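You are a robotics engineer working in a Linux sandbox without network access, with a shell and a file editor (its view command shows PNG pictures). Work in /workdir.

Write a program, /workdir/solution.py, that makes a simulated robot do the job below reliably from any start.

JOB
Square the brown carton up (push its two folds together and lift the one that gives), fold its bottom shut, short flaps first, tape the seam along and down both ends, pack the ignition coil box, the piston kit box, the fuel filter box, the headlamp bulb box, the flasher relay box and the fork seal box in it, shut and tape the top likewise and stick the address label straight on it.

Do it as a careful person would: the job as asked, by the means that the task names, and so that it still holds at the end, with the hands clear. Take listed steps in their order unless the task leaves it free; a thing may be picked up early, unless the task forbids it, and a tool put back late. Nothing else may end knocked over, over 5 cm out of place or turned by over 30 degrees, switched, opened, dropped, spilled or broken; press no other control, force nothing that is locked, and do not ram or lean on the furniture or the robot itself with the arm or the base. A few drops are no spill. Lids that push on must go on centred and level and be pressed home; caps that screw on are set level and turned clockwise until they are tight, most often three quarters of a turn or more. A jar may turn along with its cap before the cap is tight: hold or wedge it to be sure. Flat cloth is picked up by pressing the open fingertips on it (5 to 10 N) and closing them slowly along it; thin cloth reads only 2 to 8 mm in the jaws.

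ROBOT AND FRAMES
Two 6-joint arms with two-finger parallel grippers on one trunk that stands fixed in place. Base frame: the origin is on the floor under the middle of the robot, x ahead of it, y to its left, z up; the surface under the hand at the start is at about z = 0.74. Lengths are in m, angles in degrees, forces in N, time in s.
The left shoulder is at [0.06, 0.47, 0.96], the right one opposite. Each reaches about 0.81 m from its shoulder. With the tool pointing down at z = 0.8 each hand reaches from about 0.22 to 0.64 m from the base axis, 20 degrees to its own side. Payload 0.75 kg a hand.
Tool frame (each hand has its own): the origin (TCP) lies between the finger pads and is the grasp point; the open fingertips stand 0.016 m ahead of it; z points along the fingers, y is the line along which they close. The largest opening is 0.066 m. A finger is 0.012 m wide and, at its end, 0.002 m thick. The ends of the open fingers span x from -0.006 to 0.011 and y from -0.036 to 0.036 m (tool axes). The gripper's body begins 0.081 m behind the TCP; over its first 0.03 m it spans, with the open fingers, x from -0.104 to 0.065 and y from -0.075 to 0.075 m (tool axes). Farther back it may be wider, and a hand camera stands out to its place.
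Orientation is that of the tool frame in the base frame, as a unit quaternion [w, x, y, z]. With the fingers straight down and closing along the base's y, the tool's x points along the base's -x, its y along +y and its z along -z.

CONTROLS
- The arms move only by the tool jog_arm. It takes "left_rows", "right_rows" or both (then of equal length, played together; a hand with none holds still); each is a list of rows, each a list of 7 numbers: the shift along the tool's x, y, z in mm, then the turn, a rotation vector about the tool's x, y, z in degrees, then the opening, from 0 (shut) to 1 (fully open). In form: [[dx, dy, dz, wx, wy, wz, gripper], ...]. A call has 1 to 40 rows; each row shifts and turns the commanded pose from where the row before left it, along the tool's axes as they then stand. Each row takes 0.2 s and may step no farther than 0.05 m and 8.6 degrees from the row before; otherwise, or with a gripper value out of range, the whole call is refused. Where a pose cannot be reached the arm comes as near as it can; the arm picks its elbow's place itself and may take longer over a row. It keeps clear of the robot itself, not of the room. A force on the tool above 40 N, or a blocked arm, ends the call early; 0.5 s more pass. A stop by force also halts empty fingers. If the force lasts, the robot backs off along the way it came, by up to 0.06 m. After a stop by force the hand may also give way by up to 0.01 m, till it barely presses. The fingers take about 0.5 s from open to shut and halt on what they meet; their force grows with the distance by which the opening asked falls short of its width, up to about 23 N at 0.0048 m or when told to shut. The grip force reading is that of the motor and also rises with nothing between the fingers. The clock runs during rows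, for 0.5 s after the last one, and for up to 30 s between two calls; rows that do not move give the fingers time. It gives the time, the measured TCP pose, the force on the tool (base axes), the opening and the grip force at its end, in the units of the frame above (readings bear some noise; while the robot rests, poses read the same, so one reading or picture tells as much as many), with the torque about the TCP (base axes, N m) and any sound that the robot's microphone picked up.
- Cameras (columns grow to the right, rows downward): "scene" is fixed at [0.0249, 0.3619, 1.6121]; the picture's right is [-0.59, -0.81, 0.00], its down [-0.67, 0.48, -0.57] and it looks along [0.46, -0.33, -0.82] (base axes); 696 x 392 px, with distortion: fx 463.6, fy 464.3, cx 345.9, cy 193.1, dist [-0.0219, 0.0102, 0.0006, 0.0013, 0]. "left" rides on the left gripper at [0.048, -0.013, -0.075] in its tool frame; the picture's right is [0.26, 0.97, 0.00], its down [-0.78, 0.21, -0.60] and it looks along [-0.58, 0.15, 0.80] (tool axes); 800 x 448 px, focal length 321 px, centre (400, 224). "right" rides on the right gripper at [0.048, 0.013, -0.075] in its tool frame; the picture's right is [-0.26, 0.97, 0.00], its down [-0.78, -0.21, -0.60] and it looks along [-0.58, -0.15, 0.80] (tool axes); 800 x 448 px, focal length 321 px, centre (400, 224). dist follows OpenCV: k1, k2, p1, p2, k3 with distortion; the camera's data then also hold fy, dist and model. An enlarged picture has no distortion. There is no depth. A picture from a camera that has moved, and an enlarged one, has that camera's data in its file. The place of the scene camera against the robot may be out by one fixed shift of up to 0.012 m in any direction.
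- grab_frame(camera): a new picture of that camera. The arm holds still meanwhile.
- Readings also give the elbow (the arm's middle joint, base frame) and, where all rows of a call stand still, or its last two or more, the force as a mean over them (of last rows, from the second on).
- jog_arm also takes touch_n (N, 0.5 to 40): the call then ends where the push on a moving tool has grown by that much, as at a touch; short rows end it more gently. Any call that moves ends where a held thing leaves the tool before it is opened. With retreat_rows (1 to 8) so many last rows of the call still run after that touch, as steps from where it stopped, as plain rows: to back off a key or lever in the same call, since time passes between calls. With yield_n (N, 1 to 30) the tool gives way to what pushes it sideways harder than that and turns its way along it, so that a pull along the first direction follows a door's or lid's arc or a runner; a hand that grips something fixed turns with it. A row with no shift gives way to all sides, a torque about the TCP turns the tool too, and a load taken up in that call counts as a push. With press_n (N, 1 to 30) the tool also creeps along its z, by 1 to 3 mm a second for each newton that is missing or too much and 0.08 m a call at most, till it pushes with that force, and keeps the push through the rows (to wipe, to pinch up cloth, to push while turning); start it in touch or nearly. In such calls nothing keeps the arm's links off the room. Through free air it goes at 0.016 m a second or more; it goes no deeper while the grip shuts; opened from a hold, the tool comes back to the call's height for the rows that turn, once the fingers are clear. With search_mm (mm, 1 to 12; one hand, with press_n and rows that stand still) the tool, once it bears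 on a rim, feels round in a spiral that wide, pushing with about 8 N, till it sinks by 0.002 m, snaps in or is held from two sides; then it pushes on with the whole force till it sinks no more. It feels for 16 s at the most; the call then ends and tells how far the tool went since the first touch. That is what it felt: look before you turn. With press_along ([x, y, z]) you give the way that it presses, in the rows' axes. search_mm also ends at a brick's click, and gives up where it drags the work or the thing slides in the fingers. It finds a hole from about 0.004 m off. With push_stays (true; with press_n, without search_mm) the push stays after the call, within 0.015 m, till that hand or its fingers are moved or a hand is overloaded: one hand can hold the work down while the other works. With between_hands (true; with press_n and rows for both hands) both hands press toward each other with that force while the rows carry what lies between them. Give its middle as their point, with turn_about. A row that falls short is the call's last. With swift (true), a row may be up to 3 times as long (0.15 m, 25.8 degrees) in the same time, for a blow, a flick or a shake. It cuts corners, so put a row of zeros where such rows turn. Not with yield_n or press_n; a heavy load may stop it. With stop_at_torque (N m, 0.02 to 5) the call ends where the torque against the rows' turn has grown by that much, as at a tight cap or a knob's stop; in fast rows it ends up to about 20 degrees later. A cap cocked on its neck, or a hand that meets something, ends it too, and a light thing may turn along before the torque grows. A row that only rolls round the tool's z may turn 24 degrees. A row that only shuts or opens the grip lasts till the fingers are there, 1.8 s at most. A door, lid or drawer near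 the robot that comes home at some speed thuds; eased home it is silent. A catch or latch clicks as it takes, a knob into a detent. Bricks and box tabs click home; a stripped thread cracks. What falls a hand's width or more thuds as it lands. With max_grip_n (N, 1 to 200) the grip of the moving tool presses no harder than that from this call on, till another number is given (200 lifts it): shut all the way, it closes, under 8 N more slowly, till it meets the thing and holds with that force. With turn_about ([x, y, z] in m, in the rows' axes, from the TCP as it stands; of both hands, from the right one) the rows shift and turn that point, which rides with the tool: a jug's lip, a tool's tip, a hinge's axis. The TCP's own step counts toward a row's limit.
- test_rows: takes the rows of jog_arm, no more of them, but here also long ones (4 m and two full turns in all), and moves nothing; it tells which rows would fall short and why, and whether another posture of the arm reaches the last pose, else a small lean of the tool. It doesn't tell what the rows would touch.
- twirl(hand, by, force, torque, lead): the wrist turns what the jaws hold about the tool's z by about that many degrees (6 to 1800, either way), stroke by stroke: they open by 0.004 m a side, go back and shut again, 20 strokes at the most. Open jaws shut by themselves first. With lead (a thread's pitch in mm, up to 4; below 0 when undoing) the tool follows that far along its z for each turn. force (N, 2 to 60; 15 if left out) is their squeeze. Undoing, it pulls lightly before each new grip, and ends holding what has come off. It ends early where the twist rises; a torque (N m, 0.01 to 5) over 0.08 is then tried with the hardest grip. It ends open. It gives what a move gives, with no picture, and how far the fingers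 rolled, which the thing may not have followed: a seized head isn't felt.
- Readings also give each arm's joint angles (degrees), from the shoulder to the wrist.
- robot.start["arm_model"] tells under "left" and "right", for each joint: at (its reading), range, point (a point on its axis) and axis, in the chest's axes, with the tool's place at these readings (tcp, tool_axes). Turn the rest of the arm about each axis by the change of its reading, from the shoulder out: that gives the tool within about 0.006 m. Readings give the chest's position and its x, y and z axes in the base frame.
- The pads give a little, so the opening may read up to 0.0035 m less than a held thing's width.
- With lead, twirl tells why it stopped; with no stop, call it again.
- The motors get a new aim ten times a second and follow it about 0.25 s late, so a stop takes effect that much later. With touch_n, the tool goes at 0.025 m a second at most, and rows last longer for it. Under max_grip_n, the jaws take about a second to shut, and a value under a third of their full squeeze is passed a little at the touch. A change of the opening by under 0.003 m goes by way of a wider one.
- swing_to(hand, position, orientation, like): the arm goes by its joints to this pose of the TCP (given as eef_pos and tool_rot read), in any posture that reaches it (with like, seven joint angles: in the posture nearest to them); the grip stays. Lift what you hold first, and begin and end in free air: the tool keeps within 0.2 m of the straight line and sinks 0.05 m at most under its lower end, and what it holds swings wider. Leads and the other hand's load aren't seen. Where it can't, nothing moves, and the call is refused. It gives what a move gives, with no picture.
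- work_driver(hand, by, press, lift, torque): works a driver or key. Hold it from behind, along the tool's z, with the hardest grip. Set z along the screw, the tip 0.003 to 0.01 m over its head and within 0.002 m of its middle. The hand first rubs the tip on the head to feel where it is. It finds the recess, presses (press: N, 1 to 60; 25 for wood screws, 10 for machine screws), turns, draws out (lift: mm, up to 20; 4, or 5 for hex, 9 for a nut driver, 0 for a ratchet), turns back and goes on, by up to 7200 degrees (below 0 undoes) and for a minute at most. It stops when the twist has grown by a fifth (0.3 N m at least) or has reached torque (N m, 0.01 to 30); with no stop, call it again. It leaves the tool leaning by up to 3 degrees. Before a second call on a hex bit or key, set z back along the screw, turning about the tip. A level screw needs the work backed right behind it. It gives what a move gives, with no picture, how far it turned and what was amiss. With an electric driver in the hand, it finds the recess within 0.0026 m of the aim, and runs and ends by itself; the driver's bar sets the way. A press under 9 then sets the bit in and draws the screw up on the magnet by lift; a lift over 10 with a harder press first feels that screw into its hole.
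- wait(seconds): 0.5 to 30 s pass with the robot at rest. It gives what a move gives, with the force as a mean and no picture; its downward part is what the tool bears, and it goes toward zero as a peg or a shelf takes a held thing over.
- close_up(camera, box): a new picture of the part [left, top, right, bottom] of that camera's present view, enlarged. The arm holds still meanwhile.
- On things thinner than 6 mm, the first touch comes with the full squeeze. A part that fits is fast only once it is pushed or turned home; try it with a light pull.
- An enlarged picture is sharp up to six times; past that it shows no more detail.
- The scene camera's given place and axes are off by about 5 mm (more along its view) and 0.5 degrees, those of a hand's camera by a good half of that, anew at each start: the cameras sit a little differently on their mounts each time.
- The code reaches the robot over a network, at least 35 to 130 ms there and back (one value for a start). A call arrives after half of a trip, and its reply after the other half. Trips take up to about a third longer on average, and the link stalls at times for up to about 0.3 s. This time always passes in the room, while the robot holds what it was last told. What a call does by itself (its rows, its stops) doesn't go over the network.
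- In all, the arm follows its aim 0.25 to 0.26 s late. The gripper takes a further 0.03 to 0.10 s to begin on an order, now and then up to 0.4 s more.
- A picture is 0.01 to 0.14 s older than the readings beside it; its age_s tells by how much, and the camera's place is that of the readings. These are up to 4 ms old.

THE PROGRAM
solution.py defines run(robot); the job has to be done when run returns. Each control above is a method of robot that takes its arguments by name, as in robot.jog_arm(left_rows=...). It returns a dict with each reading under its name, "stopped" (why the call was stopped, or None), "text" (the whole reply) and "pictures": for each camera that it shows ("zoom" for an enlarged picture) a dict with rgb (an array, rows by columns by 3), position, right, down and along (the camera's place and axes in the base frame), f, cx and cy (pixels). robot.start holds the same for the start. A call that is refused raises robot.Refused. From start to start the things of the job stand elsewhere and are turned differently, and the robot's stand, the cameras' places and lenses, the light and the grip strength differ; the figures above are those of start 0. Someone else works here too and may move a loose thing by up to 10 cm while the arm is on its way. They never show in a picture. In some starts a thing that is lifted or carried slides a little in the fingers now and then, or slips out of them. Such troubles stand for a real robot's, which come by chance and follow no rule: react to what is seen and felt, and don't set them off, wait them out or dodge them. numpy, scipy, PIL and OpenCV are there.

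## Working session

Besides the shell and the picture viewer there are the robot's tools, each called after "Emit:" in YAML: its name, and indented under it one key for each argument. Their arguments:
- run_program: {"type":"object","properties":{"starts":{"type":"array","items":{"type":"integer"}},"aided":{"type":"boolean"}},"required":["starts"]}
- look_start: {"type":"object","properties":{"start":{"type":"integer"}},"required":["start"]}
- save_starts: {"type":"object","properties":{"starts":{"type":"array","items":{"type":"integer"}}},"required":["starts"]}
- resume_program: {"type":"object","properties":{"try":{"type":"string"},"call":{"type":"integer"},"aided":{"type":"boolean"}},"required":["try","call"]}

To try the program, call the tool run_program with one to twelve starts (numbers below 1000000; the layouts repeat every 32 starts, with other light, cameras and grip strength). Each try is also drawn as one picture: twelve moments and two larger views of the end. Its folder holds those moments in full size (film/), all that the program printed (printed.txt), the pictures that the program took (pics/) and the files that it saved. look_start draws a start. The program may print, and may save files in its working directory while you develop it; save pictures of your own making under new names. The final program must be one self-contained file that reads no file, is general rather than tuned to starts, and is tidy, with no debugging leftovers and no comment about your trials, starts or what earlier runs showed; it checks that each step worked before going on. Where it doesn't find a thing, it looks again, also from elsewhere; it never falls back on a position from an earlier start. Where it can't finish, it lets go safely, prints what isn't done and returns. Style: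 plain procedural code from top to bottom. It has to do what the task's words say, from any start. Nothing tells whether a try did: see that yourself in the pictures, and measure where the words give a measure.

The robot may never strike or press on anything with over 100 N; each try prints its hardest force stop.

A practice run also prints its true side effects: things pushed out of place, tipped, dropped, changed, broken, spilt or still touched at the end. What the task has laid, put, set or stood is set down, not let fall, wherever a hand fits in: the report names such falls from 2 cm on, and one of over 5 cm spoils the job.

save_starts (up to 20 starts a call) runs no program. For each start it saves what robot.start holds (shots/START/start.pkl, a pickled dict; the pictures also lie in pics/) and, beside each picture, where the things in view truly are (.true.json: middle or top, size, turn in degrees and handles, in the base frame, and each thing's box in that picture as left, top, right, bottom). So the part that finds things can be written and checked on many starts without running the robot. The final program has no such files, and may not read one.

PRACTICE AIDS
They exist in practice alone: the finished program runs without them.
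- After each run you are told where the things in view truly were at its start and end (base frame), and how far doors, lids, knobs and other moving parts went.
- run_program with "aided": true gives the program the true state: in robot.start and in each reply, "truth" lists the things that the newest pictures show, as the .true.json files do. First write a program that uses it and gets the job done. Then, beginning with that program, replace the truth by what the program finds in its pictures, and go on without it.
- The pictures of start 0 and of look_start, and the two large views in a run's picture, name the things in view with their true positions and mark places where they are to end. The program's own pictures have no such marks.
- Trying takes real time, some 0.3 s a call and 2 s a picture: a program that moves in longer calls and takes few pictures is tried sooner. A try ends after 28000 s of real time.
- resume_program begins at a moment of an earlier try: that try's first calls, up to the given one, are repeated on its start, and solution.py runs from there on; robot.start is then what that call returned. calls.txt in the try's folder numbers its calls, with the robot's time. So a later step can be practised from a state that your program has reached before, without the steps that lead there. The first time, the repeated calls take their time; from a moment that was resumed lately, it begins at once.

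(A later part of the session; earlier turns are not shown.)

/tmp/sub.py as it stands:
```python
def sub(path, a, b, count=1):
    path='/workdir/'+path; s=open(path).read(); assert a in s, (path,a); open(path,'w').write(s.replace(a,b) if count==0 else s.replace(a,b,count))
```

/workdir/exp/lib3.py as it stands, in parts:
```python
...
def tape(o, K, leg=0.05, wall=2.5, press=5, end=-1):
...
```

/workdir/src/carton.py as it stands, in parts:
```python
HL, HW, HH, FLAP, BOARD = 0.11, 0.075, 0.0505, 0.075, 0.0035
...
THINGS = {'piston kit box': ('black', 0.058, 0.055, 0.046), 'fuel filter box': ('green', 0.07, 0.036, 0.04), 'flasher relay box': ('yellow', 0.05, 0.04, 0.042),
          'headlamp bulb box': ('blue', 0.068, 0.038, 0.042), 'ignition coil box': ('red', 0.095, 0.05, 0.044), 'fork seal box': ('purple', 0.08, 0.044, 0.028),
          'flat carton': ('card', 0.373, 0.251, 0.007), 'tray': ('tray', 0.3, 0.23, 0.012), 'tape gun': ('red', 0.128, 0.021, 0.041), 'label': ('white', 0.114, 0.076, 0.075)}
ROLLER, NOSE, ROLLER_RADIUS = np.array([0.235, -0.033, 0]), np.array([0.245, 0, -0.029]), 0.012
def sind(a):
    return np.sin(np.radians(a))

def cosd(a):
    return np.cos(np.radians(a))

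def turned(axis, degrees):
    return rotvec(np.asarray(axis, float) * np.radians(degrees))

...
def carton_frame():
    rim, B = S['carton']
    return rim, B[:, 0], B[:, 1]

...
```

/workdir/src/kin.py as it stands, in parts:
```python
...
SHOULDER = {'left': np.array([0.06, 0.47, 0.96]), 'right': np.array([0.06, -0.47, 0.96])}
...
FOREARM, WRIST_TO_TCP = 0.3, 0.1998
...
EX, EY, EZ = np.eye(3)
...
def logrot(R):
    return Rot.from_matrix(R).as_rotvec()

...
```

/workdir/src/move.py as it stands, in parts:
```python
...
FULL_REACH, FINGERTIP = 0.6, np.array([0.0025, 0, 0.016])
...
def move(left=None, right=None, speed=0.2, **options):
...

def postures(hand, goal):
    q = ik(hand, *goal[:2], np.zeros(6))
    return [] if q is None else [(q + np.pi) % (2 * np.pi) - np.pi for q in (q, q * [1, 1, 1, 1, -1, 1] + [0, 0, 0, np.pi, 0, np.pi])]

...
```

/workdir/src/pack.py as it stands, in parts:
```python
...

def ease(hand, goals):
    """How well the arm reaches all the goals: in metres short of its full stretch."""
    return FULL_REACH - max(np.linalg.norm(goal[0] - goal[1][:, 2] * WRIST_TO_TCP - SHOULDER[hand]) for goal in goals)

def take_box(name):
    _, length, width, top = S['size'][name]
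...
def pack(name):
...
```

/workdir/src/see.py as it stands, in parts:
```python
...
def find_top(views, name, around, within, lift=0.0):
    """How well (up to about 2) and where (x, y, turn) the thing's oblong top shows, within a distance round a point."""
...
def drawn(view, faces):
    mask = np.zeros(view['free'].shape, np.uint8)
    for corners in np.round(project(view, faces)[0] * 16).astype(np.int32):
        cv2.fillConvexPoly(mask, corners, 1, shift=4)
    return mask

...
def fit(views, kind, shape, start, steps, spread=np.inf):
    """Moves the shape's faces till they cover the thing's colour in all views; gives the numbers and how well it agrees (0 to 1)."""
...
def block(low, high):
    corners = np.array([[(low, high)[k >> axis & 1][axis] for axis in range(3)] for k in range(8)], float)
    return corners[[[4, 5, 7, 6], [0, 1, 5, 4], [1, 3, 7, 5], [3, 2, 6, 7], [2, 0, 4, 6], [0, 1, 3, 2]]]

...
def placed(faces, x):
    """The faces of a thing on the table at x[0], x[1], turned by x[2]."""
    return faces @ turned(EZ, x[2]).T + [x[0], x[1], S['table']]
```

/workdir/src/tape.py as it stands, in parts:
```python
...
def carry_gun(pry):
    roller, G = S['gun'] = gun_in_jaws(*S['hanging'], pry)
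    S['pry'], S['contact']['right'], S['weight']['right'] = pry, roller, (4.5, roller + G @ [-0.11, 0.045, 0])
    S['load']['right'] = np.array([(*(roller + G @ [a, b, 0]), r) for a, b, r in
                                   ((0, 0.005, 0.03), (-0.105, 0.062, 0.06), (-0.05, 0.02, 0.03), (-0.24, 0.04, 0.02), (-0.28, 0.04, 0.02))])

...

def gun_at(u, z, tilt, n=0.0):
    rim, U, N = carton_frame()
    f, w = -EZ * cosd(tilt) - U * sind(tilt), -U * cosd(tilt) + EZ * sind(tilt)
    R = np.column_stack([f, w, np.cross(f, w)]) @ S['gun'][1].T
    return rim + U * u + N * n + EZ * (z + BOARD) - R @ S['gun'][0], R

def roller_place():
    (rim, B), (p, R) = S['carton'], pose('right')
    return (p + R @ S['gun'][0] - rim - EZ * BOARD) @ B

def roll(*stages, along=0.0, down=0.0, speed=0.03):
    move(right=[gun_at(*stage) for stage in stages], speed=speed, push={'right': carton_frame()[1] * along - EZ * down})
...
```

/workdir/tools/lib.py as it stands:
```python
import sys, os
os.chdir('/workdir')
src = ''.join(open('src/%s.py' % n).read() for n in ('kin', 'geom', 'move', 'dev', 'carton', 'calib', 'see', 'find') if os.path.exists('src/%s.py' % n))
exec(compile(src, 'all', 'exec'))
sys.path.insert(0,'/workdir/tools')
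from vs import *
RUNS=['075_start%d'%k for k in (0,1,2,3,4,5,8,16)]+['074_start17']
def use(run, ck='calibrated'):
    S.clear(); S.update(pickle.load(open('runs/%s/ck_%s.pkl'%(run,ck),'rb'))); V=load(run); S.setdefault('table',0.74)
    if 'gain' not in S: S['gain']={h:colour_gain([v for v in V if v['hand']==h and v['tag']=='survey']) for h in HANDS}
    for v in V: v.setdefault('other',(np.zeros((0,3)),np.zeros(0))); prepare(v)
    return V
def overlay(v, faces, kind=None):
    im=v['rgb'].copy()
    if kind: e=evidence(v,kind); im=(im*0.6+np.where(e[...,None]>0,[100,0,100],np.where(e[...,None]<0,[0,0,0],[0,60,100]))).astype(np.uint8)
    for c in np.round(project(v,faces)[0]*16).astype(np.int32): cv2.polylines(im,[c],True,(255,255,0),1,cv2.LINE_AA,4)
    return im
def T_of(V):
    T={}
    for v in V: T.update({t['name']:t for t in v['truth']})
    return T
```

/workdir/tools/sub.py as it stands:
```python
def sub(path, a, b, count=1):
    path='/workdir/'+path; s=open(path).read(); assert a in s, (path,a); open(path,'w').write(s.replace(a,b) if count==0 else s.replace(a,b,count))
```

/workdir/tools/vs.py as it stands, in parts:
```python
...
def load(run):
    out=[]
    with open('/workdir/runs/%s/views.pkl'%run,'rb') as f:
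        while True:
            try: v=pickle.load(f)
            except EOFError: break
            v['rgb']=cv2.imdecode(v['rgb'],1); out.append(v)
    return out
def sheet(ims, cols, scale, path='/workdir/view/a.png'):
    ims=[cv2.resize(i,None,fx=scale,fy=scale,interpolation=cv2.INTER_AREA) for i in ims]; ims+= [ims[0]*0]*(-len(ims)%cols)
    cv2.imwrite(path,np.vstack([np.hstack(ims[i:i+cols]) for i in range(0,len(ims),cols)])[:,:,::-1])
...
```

```bash
cd /workdir; awk '$1>=1085 && $1<=1110' runs/080_start4/log.txt | cut -c1-200; cat runs/083_start14/printed.txt | head -20
```

```text
1086 light grip l e[-3 2 -3] F[4 -6 -21] w40 r e[-2 -1 -2] F[-1 -1 6] w22 ([0.436, 0.011, 0.792], -36.0, 90) lt90 ft90 bt90 lb89 bb90 rt90 rb89
1089 drooped hh[-26   1 -18] incl 50 pry -1 l e[-3 2 -3] F[4 -6 -21] w40 r e[-3 1 -3] F[0 0 5] w22 ([0.436, 0.011, 0.792], -36.0, 90) lt90 ft90 bt90 lb89 rt90 rb89 rw87
1092 hh[-26   1 -19] incl 49 pry -1
1100 hh[-19  -1 -21] incl 43 pry -0
1103   [-144   40] -10 [] true [-139  -11   40] rigid [-141   13   41] felt [ 0.   0.2 -1.1] hh[-19  -3 -22] incl 43 pry -1 ([0.436, 0.011], -36.0)
1106   [-142  -30] -25 [0] true [-137   -8  -31] rigid [-137   15  -28] felt [-0.3 -0.3 -1. ] hh[-18  -2 -23] incl 43 pry -0 ([0.436, 0.011], -36.0)
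1107   [-132  -29] -25 [0] true [-126  -10  -31] rigid [-127   13  -30] felt [-0.3  1.  -0. ] hh[-19  -3 -23] incl 43 pry -1 ([0.436, 0.011], -36.0)
1108   [-126  -28] -25 [0] true [-124  -13  -33] rigid [-116   12  -25] felt [ 5.5  1.3 -0.8] hh[-18   0 -22] incl 43 pry 3 ([0.436, 0.011], -36.0)
1110   [-126  -38] -22 [0] true [-124  -17  -41] rigid [-118   13  -35] felt [ 5.6  0.8 -1.5] hh[-17   2 -23] incl 41 pry 5 ([0.436, 0.011], -36.0)
Stopped: right hand cannot reach [ 0.588 -0.191  1.132] [[-0.55, -0.56, -0.61], [-0.81, 0.52, 0.26], [0.17, 0.64, -0.75]] None.
Not done: tape its bottom, turn it over, pack the piston kit box, pack the fuel filter box, pack the flasher relay box, pack the headlamp bulb box, pack the ignition coil box, pack the fork seal box, shut its top, tape its top, stick the label on straight.
```

```bash
cd /workdir && python3 - <<'E'
import pickle,glob
for r in sorted(glob.glob('runs/08[013]_start*')):
    out=[]
    for f in sorted(glob.glob(r+'/ck_*.pkl')):
        S=pickle.load(open(f,'rb')); R=S['reply']
        for h in ('left','right'):
            if R.get(h+'_grasp_force',0)>3: out.append('%s %s w%.1f F%.1f'%(f.split('ck_')[1][:10],h[0],R[h+'_grip_width']*1e3,R[h+'_grasp_force']))
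    print(r[5:],out[:4])
E
cat runs/082_start10/log.txt | cut -c1-220 | head -40
```

```text
080_start10 []
080_start12 []
080_start17 []
080_start18 []
080_start3 []
080_start4 []
080_start6 []
080_start7 []
081_start10 []
081_start12 []
081_start17 []
081_start18 []
081_start3 []
081_start4 []
081_start6 []
081_start7 []
083_start11 []
083_start13 []
083_start14 []
083_start15 []
083_start16 []
083_start19 []
083_start2 []
083_start9 []
435 locate tape gun 1.81 0.98 (2,2,0.5)
441 at handle l e[-1 3 -1] F[5 -9 -25] w40 r e[-1 -1 -2] F[-1 -1 5] w43 ([0.437, 0.004, 0.866], 147.0, 90) fb90 bb90 lb90 lt1
445 light grip l e[-1 3 -1] F[5 -9 -25] w40 r e[-2 -1 -2] F[-1 -1 7] w22 ([0.437, 0.004, 0.866], 147.0, 90) fb90 bb90 lb90 lt1
448 drooped hh[-27   1 -21] incl 47 pry -1 l e[-1 3 -1] F[5 -9 -25] w40 r e[-2 0 -5] F[-1 -1 7] w22 ([0.437, 0.004, 0.866], 147.0, 90) rw87 fb90 bb90 lb90
452 3 35 hh[-26   2 -21] incl 47 pry -1 [ 0.507 -0.286  0.978] [ 0.037  0.038 -0.999] 0.0217 [2.5, 1.2, -5.6] [0.552, -0.283, 0.936]
454 6 35 hh[-26   2 -21] incl 47 pry -1 [ 0.511 -0.27   0.991] [ 0.082  0.094 -0.992] 0.0217 [1.2, 0.4, -6.0] [0.558, -0.273, 0.95]
455 9 35 hh[-25   3 -21] incl 47 pry -1 [ 0.514 -0.253  1.005] [ 0.13   0.144 -0.981] 0.0217 [2.6, 0.6, -5.5] [0.561, -0.262, 0.966]
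456 12 35 hh[-25   2 -22] incl 47 pry -1 [ 0.517 -0.237  1.022] [ 0.176  0.203 -0.963] 0.0217 [1.7, 1.7, -4.9] [0.563, -0.251, 0.983]
458 15 35 hh[-24   1 -22] incl 46 pry -1 [ 0.519 -0.221  1.038] [ 0.217  0.258 -0.941] 0.0217 [1.4, 1.1, -6.0] [0.564, -0.239, 0.998]
459 18 35 hh[-24   1 -22] incl 47 pry -2 [ 0.521 -0.207  1.055] [ 0.251  0.314 -0.916] 0.0217 [1.3, 0.8, -5.1] [0.562, -0.228, 1.012]
460 21 35 hh[-23   2 -22] incl 46 pry -1 [ 0.52  -0.191  1.074] [ 0.292  0.368 -0.883] 0.0217 [2.0, 1.6, -5.7] [0.558, -0.214, 1.028]
462 24 35 hh[-23   2 -23] incl 47 pry -1 [ 0.52  -0.178  1.092] [ 0.32   0.425 -0.847] 0.0217 [1.8, 0.4, -5.9] [0.553, -0.201, 1.043]
463 27 35 hh[-3  0  8] incl 47 pry -5 [ 0.517 -0.164  1.114] [ 0.348  0.477 -0.807] 0.0217 [3.5, 1.4, -5.2] [0.551, -0.186, 1.024]
463 SOUND heard: thud
464 stopped stopped in row 3 (right hand): the held thing left the tool; the commanded pose is now the measured one
466 slipped
466 unseen
466 unseen
466 unseen
466 unseen
466 unseen
```

```bash
cd /workdir && cat > /tmp/reach.py <<'E'
import pickle,glob
src = ''.join(open('/workdir/src/%s.py' % n).read() for n in ('kin', 'geom', 'move', 'dev', 'carton', 'calib', 'see', 'find','open','shut','tape'))
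exec(src)
end=HL+BOARD; r=ROLLER_RADIUS; x=end+r
W=[(-x-0.018,0.04,-10),(-x-0.018,0.01,-20),(-x-0.016,-0.03,-25),(-x,-0.028,-25),(-x,0,-22),(-x-0.005,r+.008,-18),(-end+.012,r+.008,0),(0,r,3),(end-.009,r,25),(x+.004,r+.005,50),(x+.005,-.018,58),(x,-.038,53)]
def st(g): return np.linalg.norm(g[0]-g[1][:,2]*WRIST_TO_TCP-SHOULDER['right'])
for f in sorted(glob.glob('/workdir/runs/083_start1[346]/ck_fold_its_bottom_shut.pkl')+glob.glob('/workdir/runs/083_start13/ck_shut_its_top.pkl')):
    S.clear(); S.update(pickle.load(open(f,'rb')))
    print(f[14:], S['carton'][0], np.degrees(logrot(S['carton'][1])[2]).round())
    for s in (46,40,33):
        S['hanging']=np.array([s,0,0.]); carry_gun(0)
        print('  ',s,[int(st(gun_at(*w))*1e3) for w in W])
E
python3 /tmp/reach.py; cat src/kin.py | head -60
```

```text
083_start13/ck_fold_its_bottom_shut.pkl [ 0.396 -0.061  0.915] 148.0
   46 [586, 591, 584, 574, 580, 585, 536, 499, 504, 534, 529, 515]
   40 [605, 610, 603, 593, 599, 604, 555, 520, 525, 555, 550, 536]
   33 [628, 633, 625, 615, 622, 626, 578, 544, 549, 579, 574, 560]
083_start13/ck_shut_its_top.pkl [ 0.396 -0.05   0.844] 144.0
   46 [537, 546, 543, 533, 536, 538, 492, 463, 490, 541, 548, 532]
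   40 [557, 565, 561, 552, 555, 557, 511, 483, 510, 562, 568, 552]
   33 [579, 587, 583, 574, 577, 580, 534, 507, 534, 586, 592, 576]
083_start14/ck_fold_its_bottom_shut.pkl [ 0.399 -0.065  0.918] 147.0
   46 [587, 591, 583, 574, 580, 585, 536, 500, 505, 535, 529, 515]
   40 [606, 611, 602, 593, 599, 604, 556, 521, 526, 556, 550, 536]
   33 [628, 633, 624, 615, 622, 627, 579, 544, 550, 580, 574, 560]
083_start16/ck_fold_its_bottom_shut.pkl [ 0.4   -0.06   0.917] 149.0
   46 [595, 600, 593, 583, 589, 593, 543, 504, 504, 531, 525, 511]
   40 [614, 619, 612, 602, 608, 613, 562, 525, 525, 551, 545, 532]
   33 [636, 642, 634, 625, 630, 635, 585, 549, 549, 576, 570, 556]
import time, pickle #dev
import itertools
import re
import numpy as np
import cv2
from scipy.sparse import coo_matrix
from scipy.sparse.csgraph import connected_components
from scipy.spatial.transform import Rotation as Rot

HANDS = ('left', 'right')
SHOULDER = {'left': np.array([0.06, 0.47, 0.96]), 'right': np.array([0.06, -0.47, 0.96])}
JOINT_SIGN = {'left': np.array([-1, 1, 1, -1, 1, -1]), 'right': np.ones(6)}
JOINT_LOW = np.radians([-175, -104, -88, -175, -105, -175])
JOINT_HIGH = np.radians([175, 70, 88, 175, 126, 175])
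UPPER_ARM = np.array([0.05955, 0.0, 0.3])
FOREARM, WRIST_TO_TCP = 0.3, 0.1998
TOOL_AT_ZERO = np.array([[0.0, 0, 1], [0, 1, 0], [-1, 0, 0]])
EX, EY, EZ = np.eye(3)
S = {}

def unit(v):
    v = np.asarray(v, float)
    return v / np.linalg.norm(v)

def rx(a):
    c, s = np.cos(a), np.sin(a)
    return np.array([[1, 0, 0], [0, c, -s], [0, s, c]])

def ry(a):
    c, s = np.cos(a), np.sin(a)
    return np.array([[c, 0, s], [0, 1, 0], [-s, 0, c]])

def rz(a):
    c, s = np.cos(a), np.sin(a)
    return np.array([[c, -s, 0], [s, c, 0], [0, 0, 1]])

def rotvec(v):
    return cv2.Rodrigues(np.asarray(v, float))[0]

def logrot(R):
    return Rot.from_matrix(R).as_rotvec()

def tool(z, x):
    z = unit(z)
    x = unit(np.asarray(x, float) - z * (np.asarray(x, float) @ z))
    return np.column_stack([x, np.cross(z, x), z])

def chain(hand, q):
    R1 = rz(q[0]); R2 = R1 @ ry(q[1]); R3 = R2 @ ry(q[2]); R4 = R3 @ rx(q[3]); R5 = R4 @ ry(q[4]); R6 = R5 @ rx(q[5])
    shoulder = SHOULDER[hand]
    elbow = shoulder + R2 @ UPPER_ARM
    wrist = elbow + R3[:, 0] * FOREARM
    points = np.array([shoulder, shoulder, elbow, wrist, wrist, wrist])
    axes = np.array([EZ, R1[:, 1], R1[:, 1], R3[:, 0], R4[:, 1], R5[:, 0]])
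    return wrist + R5[:, 0] * WRIST_TO_TCP, R6 @ TOOL_AT_ZERO, points, axes

def fk(hand, q):
    return chain(hand, q)[:2]

def jacobian(hand, q):
```

```bash
cd /workdir && python3 - <<'E'
exec(open('tools/sub.py').read())
sub('src/tape.py','''def gun_at(u, z, tilt, n=0.0):
    rim, U, N = carton_frame()
    f, w = -EZ * cosd(tilt) - U * sind(tilt), -U * cosd(tilt) + EZ * sind(tilt)
    R = np.column_stack([f, w, np.cross(f, w)]) @ S['gun'][1].T
    return rim + U * u + N * n + EZ * (z + BOARD) - R @ S['gun'][0], R
''','''def gun_at(u, z, tilt, n=0.0):
    """The right hand's pose for this place of the roller; the gun banks toward the shoulder as far as the arm needs it."""
    rim, U, N = carton_frame()
    f, w = -EZ * cosd(tilt) - U * sind(tilt), -U * cosd(tilt) + EZ * sind(tilt)
    for bank in range(30):
        R = turned(U, -bank) @ np.column_stack([f, w, np.cross(f, w)]) @ S['gun'][1].T
        goal = rim + U * u + N * n + EZ * (z + BOARD) - R @ S['gun'][0], R
        if ease('right', [goal]) > 0.018:
            break
    return goal
''')
sub('src/pack.py','''def ease(hand, goals):
    """How well the arm reaches all the goals: in metres short of its full stretch."""
    return FULL_REACH - max(np.linalg.norm(goal[0] - goal[1][:, 2] * WRIST_TO_TCP - SHOULDER[hand]) for goal in goals)

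''','')
sub('src/move.py','''def postures(hand, goal):''','''def ease(hand, goals):
    """How well the arm reaches all the goals: in metres short of its full stretch."""
    return FULL_REACH - max(np.linalg.norm(goal[0] - goal[1][:, 2] * WRIST_TO_TCP - SHOULDER[hand]) for goal in goals)

def postures(hand, goal):''')
E
sed -i 's/print(.  .,s,\[int(st(gun_at(\*w))\*1e3) for w in W\])/print("  ",s,[(int(st(gun_at(*w))*1e3),int(round(np.degrees(np.arcsin((gun_at(*w)[1]@S["gun"][1][:,0])@-S["carton"][1][:,1]))))) for w in W])/' /tmp/reach.py; python3 /tmp/reach.py; grep -n 'label' runs/083_start11/log.txt | cut -c1-200; grep -n 'locate label' runs/08[13]*/log.txt | cut -c1-120; cat src/see.py
```

```text
083_start13/ck_fold_its_bottom_shut.pkl [ 0.396 -0.061  0.915] 148.0
   46 [(581, 1), (577, 3), (579, 1), (574, 0), (580, 0), (580, 1), (536, 0), (499, 0), (504, 0), (534, 0), (529, 0), (515, 0)]
   40 [(579, 5), (578, 7), (581, 5), (580, 3), (580, 4), (579, 5), (555, 0), (520, 0), (525, 0), (555, 0), (550, 0), (536, 0)]
   33 [(580, 9), (580, 10), (580, 9), (579, 7), (579, 8), (577, 10), (578, 0), (544, 0), (549, 0), (579, 0), (574, 0), (560, 0)]
083_start13/ck_shut_its_top.pkl [ 0.396 -0.05   0.844] 144.0
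   46 [(537, 0), (546, 0), (543, 0), (533, 0), (536, 0), (538, 0), (492, 0), (463, 0), (490, 0), (541, 0), (548, 0), (532, 0)]
   40 [(557, 0), (565, 0), (561, 0), (552, 0), (555, 0), (557, 0), (511, 0), (483, 0), (510, 0), (562, 0), (568, 0), (552, 0)]
   33 [(579, 0), (577, 2), (579, 1), (574, 0), (577, 0), (580, 0), (534, 0), (507, 0), (534, 0), (578, 1), (580, 2), (576, 0)]
083_start14/ck_fold_its_bottom_shut.pkl [ 0.399 -0.065  0.918] 147.0
   46 [(581, 1), (577, 3), (579, 1), (574, 0), (580, 0), (580, 1), (536, 0), (500, 0), (505, 0), (535, 0), (529, 0), (515, 0)]
   40 [(580, 5), (578, 7), (580, 5), (580, 3), (580, 4), (580, 5), (556, 0), (521, 0), (526, 0), (556, 0), (550, 0), (536, 0)]
   33 [(581, 9), (580, 10), (580, 9), (579, 7), (579, 8), (577, 10), (579, 0), (544, 0), (550, 0), (580, 0), (574, 0), (560, 0)]
083_start16/ck_fold_its_bottom_shut.pkl [ 0.4   -0.06   0.917] 149.0
   46 [(579, 3), (577, 5), (580, 3), (579, 1), (580, 2), (579, 3), (543, 0), (504, 0), (504, 0), (531, 0), (525, 0), (511, 0)]
   40 [(577, 7), (578, 8), (577, 7), (580, 5), (580, 6), (579, 7), (562, 0), (525, 0), (525, 0), (551, 0), (545, 0), (532, 0)]
   33 [(578, 11), (580, 12), (581, 11), (580, 9), (579, 10), (581, 10), (579, 1), (549, 0), (549, 0), (576, 0), (570, 0), (556, 0)]
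272:1254 locate label 1.87 0.66 (1,4,0.9)
273:1259 locate label 1.98 0.66 (3,4,0.8)
274:1262 locate label 1.84 0.71 (4,4,0.9)
275:1266 locate label 1.98 0.75 (3,4,0.4)
276:1266 TROUBLE the label is not found [('stick_label', 1670), ('take_label', 1619), ('see_label', 968), ('locate', 954)]
runs/081_start12/log.txt:269:1183 locate label 2.12 0.95 (-4,-5,-0.8)
runs/081_start18/log.txt:269:1179 locate label 2.07 0.88 (2,1,-0.3)
runs/081_start3/log.txt:268:1164 locate label 2.1 0.9 (-1,1,0.1)
runs/081_start6/log.txt:272:1154 locate label 1.97 0.93 (4,1,0.4)
runs/083_start11/log.txt:272:1254 locate label 1.87 0.66 (1,4,0.9)
runs/083_start11/log.txt:273:1259 locate label 1.98 0.66 (3,4,0.8)
runs/083_start11/log.txt:274:1262 locate label 1.84 0.71 (4,4,0.9)
runs/083_start11/log.txt:275:1266 locate label 1.98 0.75 (3,4,0.4)
runs/083_start13/log.txt:285:1282 locate label 2.1 0.95 (-8,-1,-1.0)
runs/083_start13/log.txt:309:1367 locate label 2.0 0.99 (-8,1,0.0)
runs/083_start9/log.txt:281:1318 locate label 2.08 0.95 (-1,1,0.5)
runs/083_start9/log.txt:305:1403 locate label 2.07 0.97 (-3,1,0.1)

TABLE_COLOUR = np.array([90, 120, 100])

def colour_gain(views):
    """What takes a camera's brightness and colour cast away, judged by the green of the table."""
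    pixels = np.vstack([v['rgb'][::6, ::6] for v in views])
    hue, saturation, value = cv2.split(cv2.cvtColor(pixels.astype(np.float32) / 255, cv2.COLOR_RGB2HSV))
    return TABLE_COLOUR / np.median(pixels[(np.abs(hue - 140) < 45) & (saturation > 0.12) & (value > 0.2)], axis=0)

def project(view, points):
    eye, axes = view['place']
    seen = (points - eye) @ axes
    depth = np.maximum(seen[..., 2:], 0.01)
    return seen[..., :2] / depth * view['f'] + view['centre'] - 0.5, depth[..., 0]

def prepare(view):
    """Adds the camera's place, the colours and what the robot itself leaves free to a view."""
    view['place'] = camera_place(view)
    rgb = cv2.GaussianBlur((view['rgb'] * S['gain'][view['hand']] / 255).astype(np.float32), (0, 0), 0.7)
    view['hsv'] = cv2.split(cv2.cvtColor(rgb, cv2.COLOR_RGB2HSV))
    view['free'] = np.ones(rgb.shape[:2], np.uint8)
    if view['opening'] > 0.06:
        view['free'] &= S['clear'][view['hand']]
        for pixel, depth, radius in zip(*project(view, view['other'][0]), view['other'][1]):
            if depth > radius * 1.5:
                cv2.circle(view['free'], pixel.astype(int).tolist(), int(view['f'] * radius / depth * 1.2), 0, -1)
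    return view

def tinted(view, hue, width, least, most=1.0):
    h, s, v = view['hsv']
    return (np.abs((h - hue + 180) % 360 - 180) < width) & (s > least) & (s <= most) & (v > 0.1)

def evidence(view, kind):
    """Per pixel: 1 where it has the colour of the kind of thing, -1 where it is surely something else, 0 where that cannot be told."""
    _, s, v = view['hsv']
    table, white, dark = tinted(view, 145, 40, 0.12), (s < 0.25) & (v > 0.55), v < 0.2
    if kind == 'card':
        yes, unknown = tinted(view, 33, 22, 0.22), dark
    elif kind == 'tray':
        yes, unknown = ~table & ~tinted(view, 33, 15, 0.25, 0.6) & ~white, tinted(view, 130, 20, 0.36)
    elif kind == 'tape':
        yes, unknown = tinted(view, 30, 14, 0.6), v < 0.3
    elif kind == 'white':
        yes, unknown = white, False
    elif kind == 'black':
        yes, unknown = (s < 0.3) & ~table & (v < 0.31), white
    elif kind == 'green':
        yes, unknown = tinted(view, 130, 20, 0.33), white | tinted(view, 130, 12, 0.2)
    else:
        yes, unknown = tinted(view, {'red': 2, 'yellow': 44, 'blue': 218, 'purple': 278}[kind], 16, 0.55 if kind == 'yellow' else 0.28), white
    return np.where(yes, 1, np.where(unknown, 0, -1)).astype(np.float32) * view['free']

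def sampled(view, image, points):
    pixels, depth = project(view, points)
    return cv2.remap(image, np.where(depth[..., None] > 0.03, pixels, -9).astype(np.float32), None, cv2.INTER_LINEAR)

def seen_from_above(views, kind, grid):
    """On a level grid: the edges' directions (two layers), the evidence of the colour, and pale print."""
    total, weights = 0, 0.3
    for v in views:
        eye = v['place'][0]
        weight = cv2.erode(sampled(v, v['free'], grid), np.ones((5, 5))) * ((eye[2] - grid[..., 2]) / np.linalg.norm(grid - eye, axis=-1) ** 3) ** 2
        rgb = np.log(sampled(v, v['rgb'], grid) * S['gain'][v['hand']] + 25).astype(np.float32)
        gx, gy = cv2.Sobel(rgb, cv2.CV_32F, 1, 0), cv2.Sobel(rgb, cv2.CV_32F, 0, 1)
        xx, yy, xy = (cv2.GaussianBlur((a * b).sum(axis=2), (0, 0), 0.8) for a, b in ((gx, gx), (gy, gy), (gx, gy)))
        pale = np.clip(cv2.morphologyEx(rgb.min(axis=2), cv2.MORPH_TOPHAT, np.ones((7, 7))) / 0.4, 0, 1)
        layers = np.dstack([(xx - yy) / (xx + yy + 0.5), 2 * xy / (xx + yy + 0.5), sampled(v, evidence(v, kind), grid), pale])
        total, weights = total + weight[..., None] * layers, weights + weight
    return (total / weights[..., None]).astype(np.float32)

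def find_top(views, name, around, within, lift=0.0):
    """How well (up to about 2) and where (x, y, turn) the thing's oblong top shows, within a distance round a point."""
    kind, length, width, height = S['size'][name]
    cell = max(0.0012, (within + length) / 180)
    half, a, b = int((within + length / 2) / cell) + 3, round(length / cell / 2), round(width / cell / 2)
    way = np.arange(-half, half + 1) * cell
    layers = seen_from_above(views, kind, np.stack(np.broadcast_arrays(around[0] + way, around[1] + way[:, None], S['table'] + lift + height), axis=-1))
    near, found = (np.hypot(way, way[:, None]) < within).astype(np.uint8), []
    for yaw in range(0, 180, 2):
        turn = cv2.getRotationMatrix2D((half, half), yaw, 1)
        straight, slanted, colour, pale = cv2.split(cv2.warpAffine(layers, turn, near.shape))
        across = straight * float(cosd(2 * yaw)) + slanted * float(sind(2 * yaw))
        ends, sides = cv2.blur(across, (1, 2 * b - 3)), cv2.blur(-across, (2 * a - 3, 1))
        rims = np.stack([np.roll(ends, k, 1) for k in (a, -a)] + [np.roll(sides, k, 0) for k in (b, -b)])
        match = rims.mean(axis=0) + 0.5 * rims.min(axis=0) + 0.7 * cv2.blur(colour, (2 * a - 1, 2 * b - 1))
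        if name in BOXES:
            match += 1.5 * np.minimum(cv2.blur(pale, (17, 5)) - cv2.blur(pale, (2 * a - 7, 2 * b - 7)), 0.35)
        _, value, _, at = cv2.minMaxLoc(match, near)
        found.append((value, *(around[:2] + (cv2.invertAffineTransform(turn) @ [*at, 1] - half) * cell), yaw))
    return max(found)[0], np.array(max(found)[1:])

def drawn(view, faces):
    mask = np.zeros(view['free'].shape, np.uint8)
    for corners in np.round(project(view, faces)[0] * 16).astype(np.int32):
        cv2.fillConvexPoly(mask, corners, 1, shift=4)
    return mask

def cover(maps, faces):
    masks = [drawn(view, faces) for view, _ in maps]
    return sum(cv2.mean(colour, mask)[0] * cv2.countNonZero(mask) for (_, colour), mask in zip(maps, masks))

def fit(views, kind, shape, start, steps, spread=np.inf):
    """Moves the shape's faces till they cover the thing's colour in all views; gives the numbers and how well it agrees (0 to 1)."""
    maps = [(v, evidence(v, kind)) for v in views]

    def score(x):
        return cover(maps, shape(x)) - 100 * (((x - start) / spread) ** 2).sum()

    x = np.array(start, float)
    best = score(x)
    for size in (1, 0.5, 0.25, 0.12, 0.06):
        for _ in range(15):
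            before = x
            for step in [*np.diag(steps) * size, None]:
                for trial in (2 * x - before,) if step is None else (x + step, x - step):
                    value = score(trial)
                    if value > best:
                        x, best = trial, value
                        break
            if x is before:
                break
    return x, agreement([(colour, drawn(view, shape(x))) for view, colour in maps])

def agreement(pairs):
    """The lesser of the shares of pixels that are right inside the drawn shapes and right in a band round them."""
    bands = [(colour, mask, cv2.dilate(mask, np.ones((21, 21))) - cv2.dilate(mask, np.ones((5, 5)))) for colour, mask in pairs]
    inside, outside = (np.concatenate([band[0][band[k] > 0] for band in bands] + [np.repeat([-sign], 100)]) * sign for k, sign in ((1, 1), (2, -1)))
    return min((inside > 0).sum() / (inside != 0).sum(), (outside > 0).sum() / (outside != 0).sum())

def block(low, high):
    corners = np.array([[(low, high)[k >> axis & 1][axis] for axis in range(3)] for k in range(8)], float)
    return corners[[[4, 5, 7, 6], [0, 1, 5, 4], [1, 3, 7, 5], [3, 2, 6, 7], [2, 0, 4, 6], [0, 1, 3, 2]]]

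def disc(middle, radius):
    angles = np.arange(8)[:, None] * 22.5 + [0, 22.5, 180, 202.5]
    return middle + np.stack([cosd(angles), sind(angles), 0 * angles], axis=-1) * radius

def band(line, width):
    return np.array([[(*a, -width / 2), (*a, width / 2), (*b, width / 2), (*b, -width / 2)] for a, b in zip(line, line[1:])])

def ring(middle, radius):
    return [middle + radius * np.array([cosd(angle), sind(angle)]) for angle in np.arange(17) * 22.5]

def tube(shear, flaps, depth):
    """The carton's walls and upper flaps (near, right, far, left) about the middle of its rim."""
    corners = [EX * a * (HL + BOARD) + turned(EZ, -shear) @ EY * b * (HW + BOARD) for a, b in ((1, -1), (1, 1), (-1, 1), (-1, -1))]
    faces = []
    for a, b, angle, length in zip(corners, corners[1:] + corners[:1], flaps, (FLAP - 0.004, FLAP) * 2):
        along = (EZ * cosd(angle) + np.cross(EZ, unit(b - a)) * sind(angle)) * length
        faces += [[a, b, b - EZ * depth, a - EZ * depth], [a, b, b + along, a + along]]
    return np.array(faces)

def placed(faces, x):
    """The faces of a thing on the table at x[0], x[1], turned by x[2]."""
    return faces @ turned(EZ, x[2]).T + [x[0], x[1], S['table']]
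```

```bash
cd /workdir && cat tools/vs.py | head -40; cat > /tmp/lab.py <<'E'
exec(open('/workdir/tools/lib.py').read())
ims=[]
for run in ('083_start11','083_start9'):
    V=use(run,'tape_its_top'); L=[v for v in V if v['tag']=='label'][:2]
    _, length, width, height = THINGS['label']
    F=block([-length / 2, -width / 2, height], [length / 2, width / 2, height])[:1]
    m,pl=find_top(L,'label',S['where']['label'],0.13)
    for v in L: ims+= [v['rgb'],overlay(v,placed(F,pl),'white')]
    v=L[0]; mk=drawn(v,placed(F,pl))>0; print([np.percentile(c[mk],[10,30,50,90]).round(2) for c in v['hsv']], S['gain'])
sheet(ims,4,0.5)
E
python3 /tmp/lab.py
```

```text
import pickle, sys, cv2, numpy as np
def load(run):
    out=[]
    with open('/workdir/runs/%s/views.pkl'%run,'rb') as f:
        while True:
            try: v=pickle.load(f)
            except EOFError: break
            v['rgb']=cv2.imdecode(v['rgb'],1); out.append(v)
    return out
def sheet(ims, cols, scale, path='/workdir/view/a.png'):
    ims=[cv2.resize(i,None,fx=scale,fy=scale,interpolation=cv2.INTER_AREA) for i in ims]; ims+= [ims[0]*0]*(-len(ims)%cols)
    cv2.imwrite(path,np.vstack([np.hstack(ims[i:i+cols]) for i in range(0,len(ims),cols)])[:,:,::-1])
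def tagged(v,i=''):
    im=v['rgb'].copy(); cv2.putText(im,'%s %s %s'%(i,v['hand'][0],v['tag']),(5,30),0,1,(255,255,0),2); return im
if __name__=='__main__':
    V=load(sys.argv[1]); idx=eval(sys.argv[2]) if len(sys.argv)>2 else range(len(V))
    sheet([tagged(V[i],i) for i in idx], int(sys.argv[3]) if len(sys.argv)>3 else 6, float(sys.argv[4]) if len(sys.argv)>4 else 0.35)
[array([53.91, 57.37, 60.31, 76.32]), array([0.03, 0.03, 0.03, 0.04]), array([0.84, 1.08, 1.16, 1.18])] {'left': array([1.169, 1.176, 1.163]), 'right': array([1.25 , 1.212, 1.149])}
[array([122.36, 129.74, 137.91, 159.52]), array([0.03, 0.03, 0.03, 0.04]), array([0.73, 1.  , 1.06, 1.1 ])] {'left': array([0.918, 0.938, 0.917]), 'right': array([1.059, 1.101, 1.087])}
```

View /workdir/view/a.png

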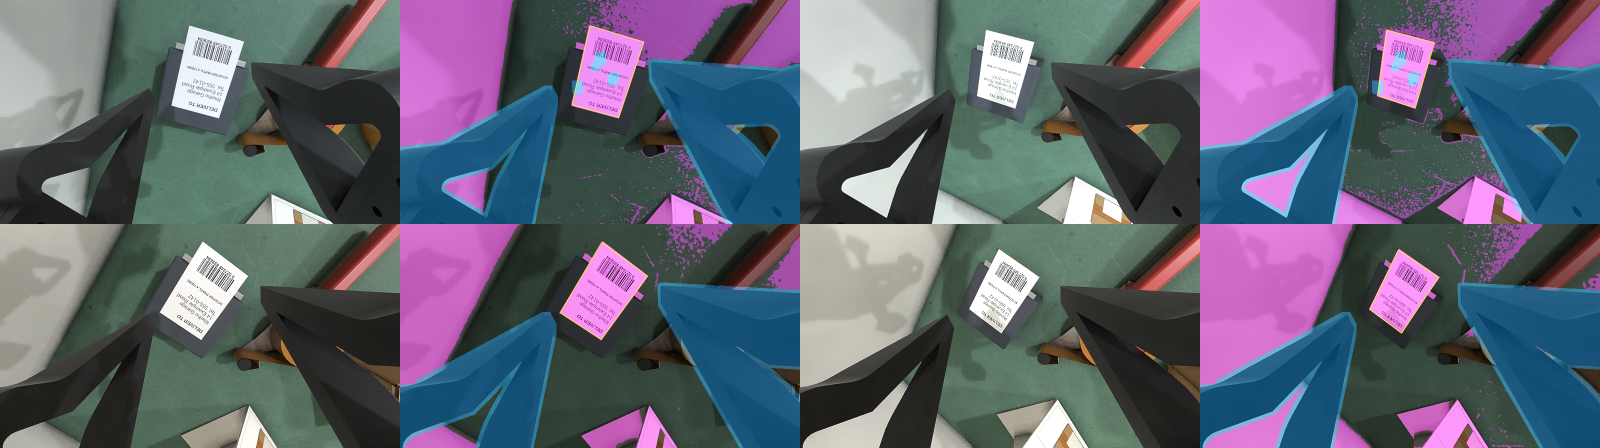

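```bash
cd /workdir && python3 - <<'E'
exec(open('tools/sub.py').read())
sub('src/see.py',"yes, unknown = white, False","yes, unknown = white & ~table, False")
E
cat > /tmp/lab.py <<'E'
exec(open('/workdir/tools/lib.py').read())
for run,ck in (('083_start11','tape_its_top'),('083_start9','tape_its_top'),('083_start13','tape_its_top'),('081_start18','taped1'),('081_start3','taped1')):
    V=use(run,ck); S.setdefault('size',dict(THINGS)); L=[v for v in V if v['tag']=='label'][:2]
    _, length, width, height = THINGS['label']
    F=block([-length / 2, -width / 2, height], [length / 2, width / 2, height])[:1]
    m,pl=find_top(L,'label',S['where']['label'],0.13)
    print(run,m,fit(L,'white',lambda x: placed(F,x),pl,[0.003,0.003,1],np.array([.004,.004,2])))
E
python3 /tmp/lab.py; awk '$1>=795 && $1<=870' runs/083_start13/log.txt | cut -c1-230; grep -h 'READS\|stopped' runs/083_*/log.txt | grep -v 'as was asked; the commanded pose now lies' | cut -c1-170 | head -30
```

```text
083_start11 1.8651115894317627 (array([ 0.473, -0.463,  4.75 ]), np.float64(0.9456046141607001))
083_start9 2.082148790359497 (array([ 0.524, -0.47 ,  5.57 ]), np.float64(0.950679117147708))
083_start13 2.1015090942382812 (array([  0.447,  -0.476, 175.25 ]), np.float64(0.948905109489051))
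081_start18 2.06791090965271 (array([ 0.436, -0.483, 17.62 ]), np.float64(0.9492519207440356))
081_start3 2.1031675338745117 (array([ 0.415, -0.48 ,  6.13 ]), np.float64(0.9484277816171389))
801 down l e[5 -2 9] F[-1 1 -7] w38 ([0.442, 0.082, 0.792], -46.0, 90) lb89 fb90 bb89
803 stopped left hand out of reach, approached as far as the arm can: row 1 (row 1: the arm can't take that pose from this posture; short by 0.0 m and 4.0 degrees
810 out l e[2 1 0] F[-1 0 1] w47 ([0.442, 0.082, 0.792], -46.0, 90) bt-1 lb89
810     flasher relay box [ 53. -46. -78.] 45.0 0
810 CHECKPOINT pack_the_flasher_relay_box call 446
822 carton 0.94 [  0.382   0.029 134.03   -3.99    2.22    3.     -0.78    1.5  ] off (-7,2,0.0) shear 2 bt-1 lb89
827 locate headlamp bulb box 2.38 False (-7,1,1.0)
836 check headlamp bulb box 0.0 0.68 [ 48. -32.] (-19,-15,-89.0)
841 gripped headlamp bulb box 0.0 0.038
854 locate headlamp bulb box 1.65 False (-6,2,-1.0)
859 check headlamp bulb box 0.0 2.35 [-4. -0.] (-5,-2,1.0)
862 stopped stopped in row 9 (left hand): the force on the tool changed by as much as was asked; the commanded pose now lies on the row's line, as far along as th
869 locate headlamp bulb box 2.49 False (-7,2,1.0)
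228 READS right [-10.7, -10.8, 25.0] stretch 0.370
457 stopped stopped in row 2 (right hand): the held thing left the tool; the commanded pose is now the measured one
803 stopped left hand out of reach, approached as far as the arm can: row 1 (row 1: the arm can't take that pose from this posture; short by 0.0 m and 4.0 degrees
216 READS right [-8.3, -8.1, 22.0] stretch 0.369
434 stopped stopped in row 11 (right hand): the held thing left the tool; the commanded pose is now the measured one
538 stopped stopped in row 13 (right hand): the held thing left the tool; the commanded pose is now the measured one
228 READS right [-11.2, -11.1, 24.6] stretch 0.369
1330 READS right [-16.5, 0.0, 19.2] stretch 0.246
```

```bash
cd /workdir && awk '$1>=775 && $1<=801' runs/083_start13/log.txt | cut -c1-250; awk '$1>=862 && $1<=905' runs/083_start13/log.txt | cut -c1-200; grep -h ' down l\|box \[' runs/083_start{9,11,13}/log.txt runs/081_start{3,6,12,18}/log.txt | cut -c1-70 | paste - - | column -t | sort -k13,13 | cut -c1-170| head -50; awk '$1>=200 && $1<=235' runs/083_start13/log.txt | cut -c1-200; awk '$1>=1322 && $1<=1335' runs/083_start9/log.txt | cut -c1-200
```

```text
775 check flasher relay box 0.0 2.4 [-4. -0.] (-7,-2,1.0)
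780 gripped flasher relay box 0.0381 0.04
782 check flasher relay box 0.05 1.85 [-2.  1.] (-6,-1,-1.0)
782 ease flasher relay box [96, 71, 42, 32, 34]
782 SLOW route left 52 0.1
801 down l e[5 -2 9] F[-1 1 -7] w38 ([0.442, 0.082, 0.792], -46.0, 90) lb89 fb90 bb89
862 stopped stopped in row 9 (left hand): the force on the tool changed by as much as was asked; the commanded pose now lies on the row's line, as far along as th
869 locate headlamp bulb box 2.49 False (-7,2,1.0)
875 check headlamp bulb box 0.0 2.32 [-4.  0.] (-6,-2,1.0)
879 gripped headlamp bulb box 0.0357 0.038
880 ease headlamp bulb box [126, 94, 58, 48, 50]
890 down l e[0 1 0] F[0 0 -1] w35 ([0.442, 0.082, 0.792], -46.0, 90) lb89 bb89 fb90 bt-1
894 out l e[-1 -1 0] F[1 0 1] w45 ([0.442, 0.082, 0.792], -46.0, 90) bt-1 lb89
894     headlamp bulb box [ 56.  29. -77.] -136.0 0
894 CHECKPOINT pack_the_headlamp_bulb_box call 490
905 carton 0.94 [  0.382   0.029 134.39   -4.35    2.58    4.08   -0.78    1.5  ] off (-7,2,0.4) shear 2 bt-1 lb89
208 locate flat carton 1.31 0.97 (-7,0,-0.1)
223 felt down left -0.9
228 READS right [-10.7, -10.8, 25.0] stretch 0.370
228 felt down right 0.3
1330 READS right [-16.5, 0.0, 19.2] stretch 0.246
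1331 pinched r e[4 0 8] F[0 0 -4] w2 ([0.438, 0.013, 0.792], -36.0, 90) rw87 rt90 bt90 lt90 ft90
1331    address label {'centre': [0.527, -0.471, 0.822], 'yaw': -85.0, 'tilt': 0, 'foot_top_z': [0.815, 0.829]}bash: column: command not found
```

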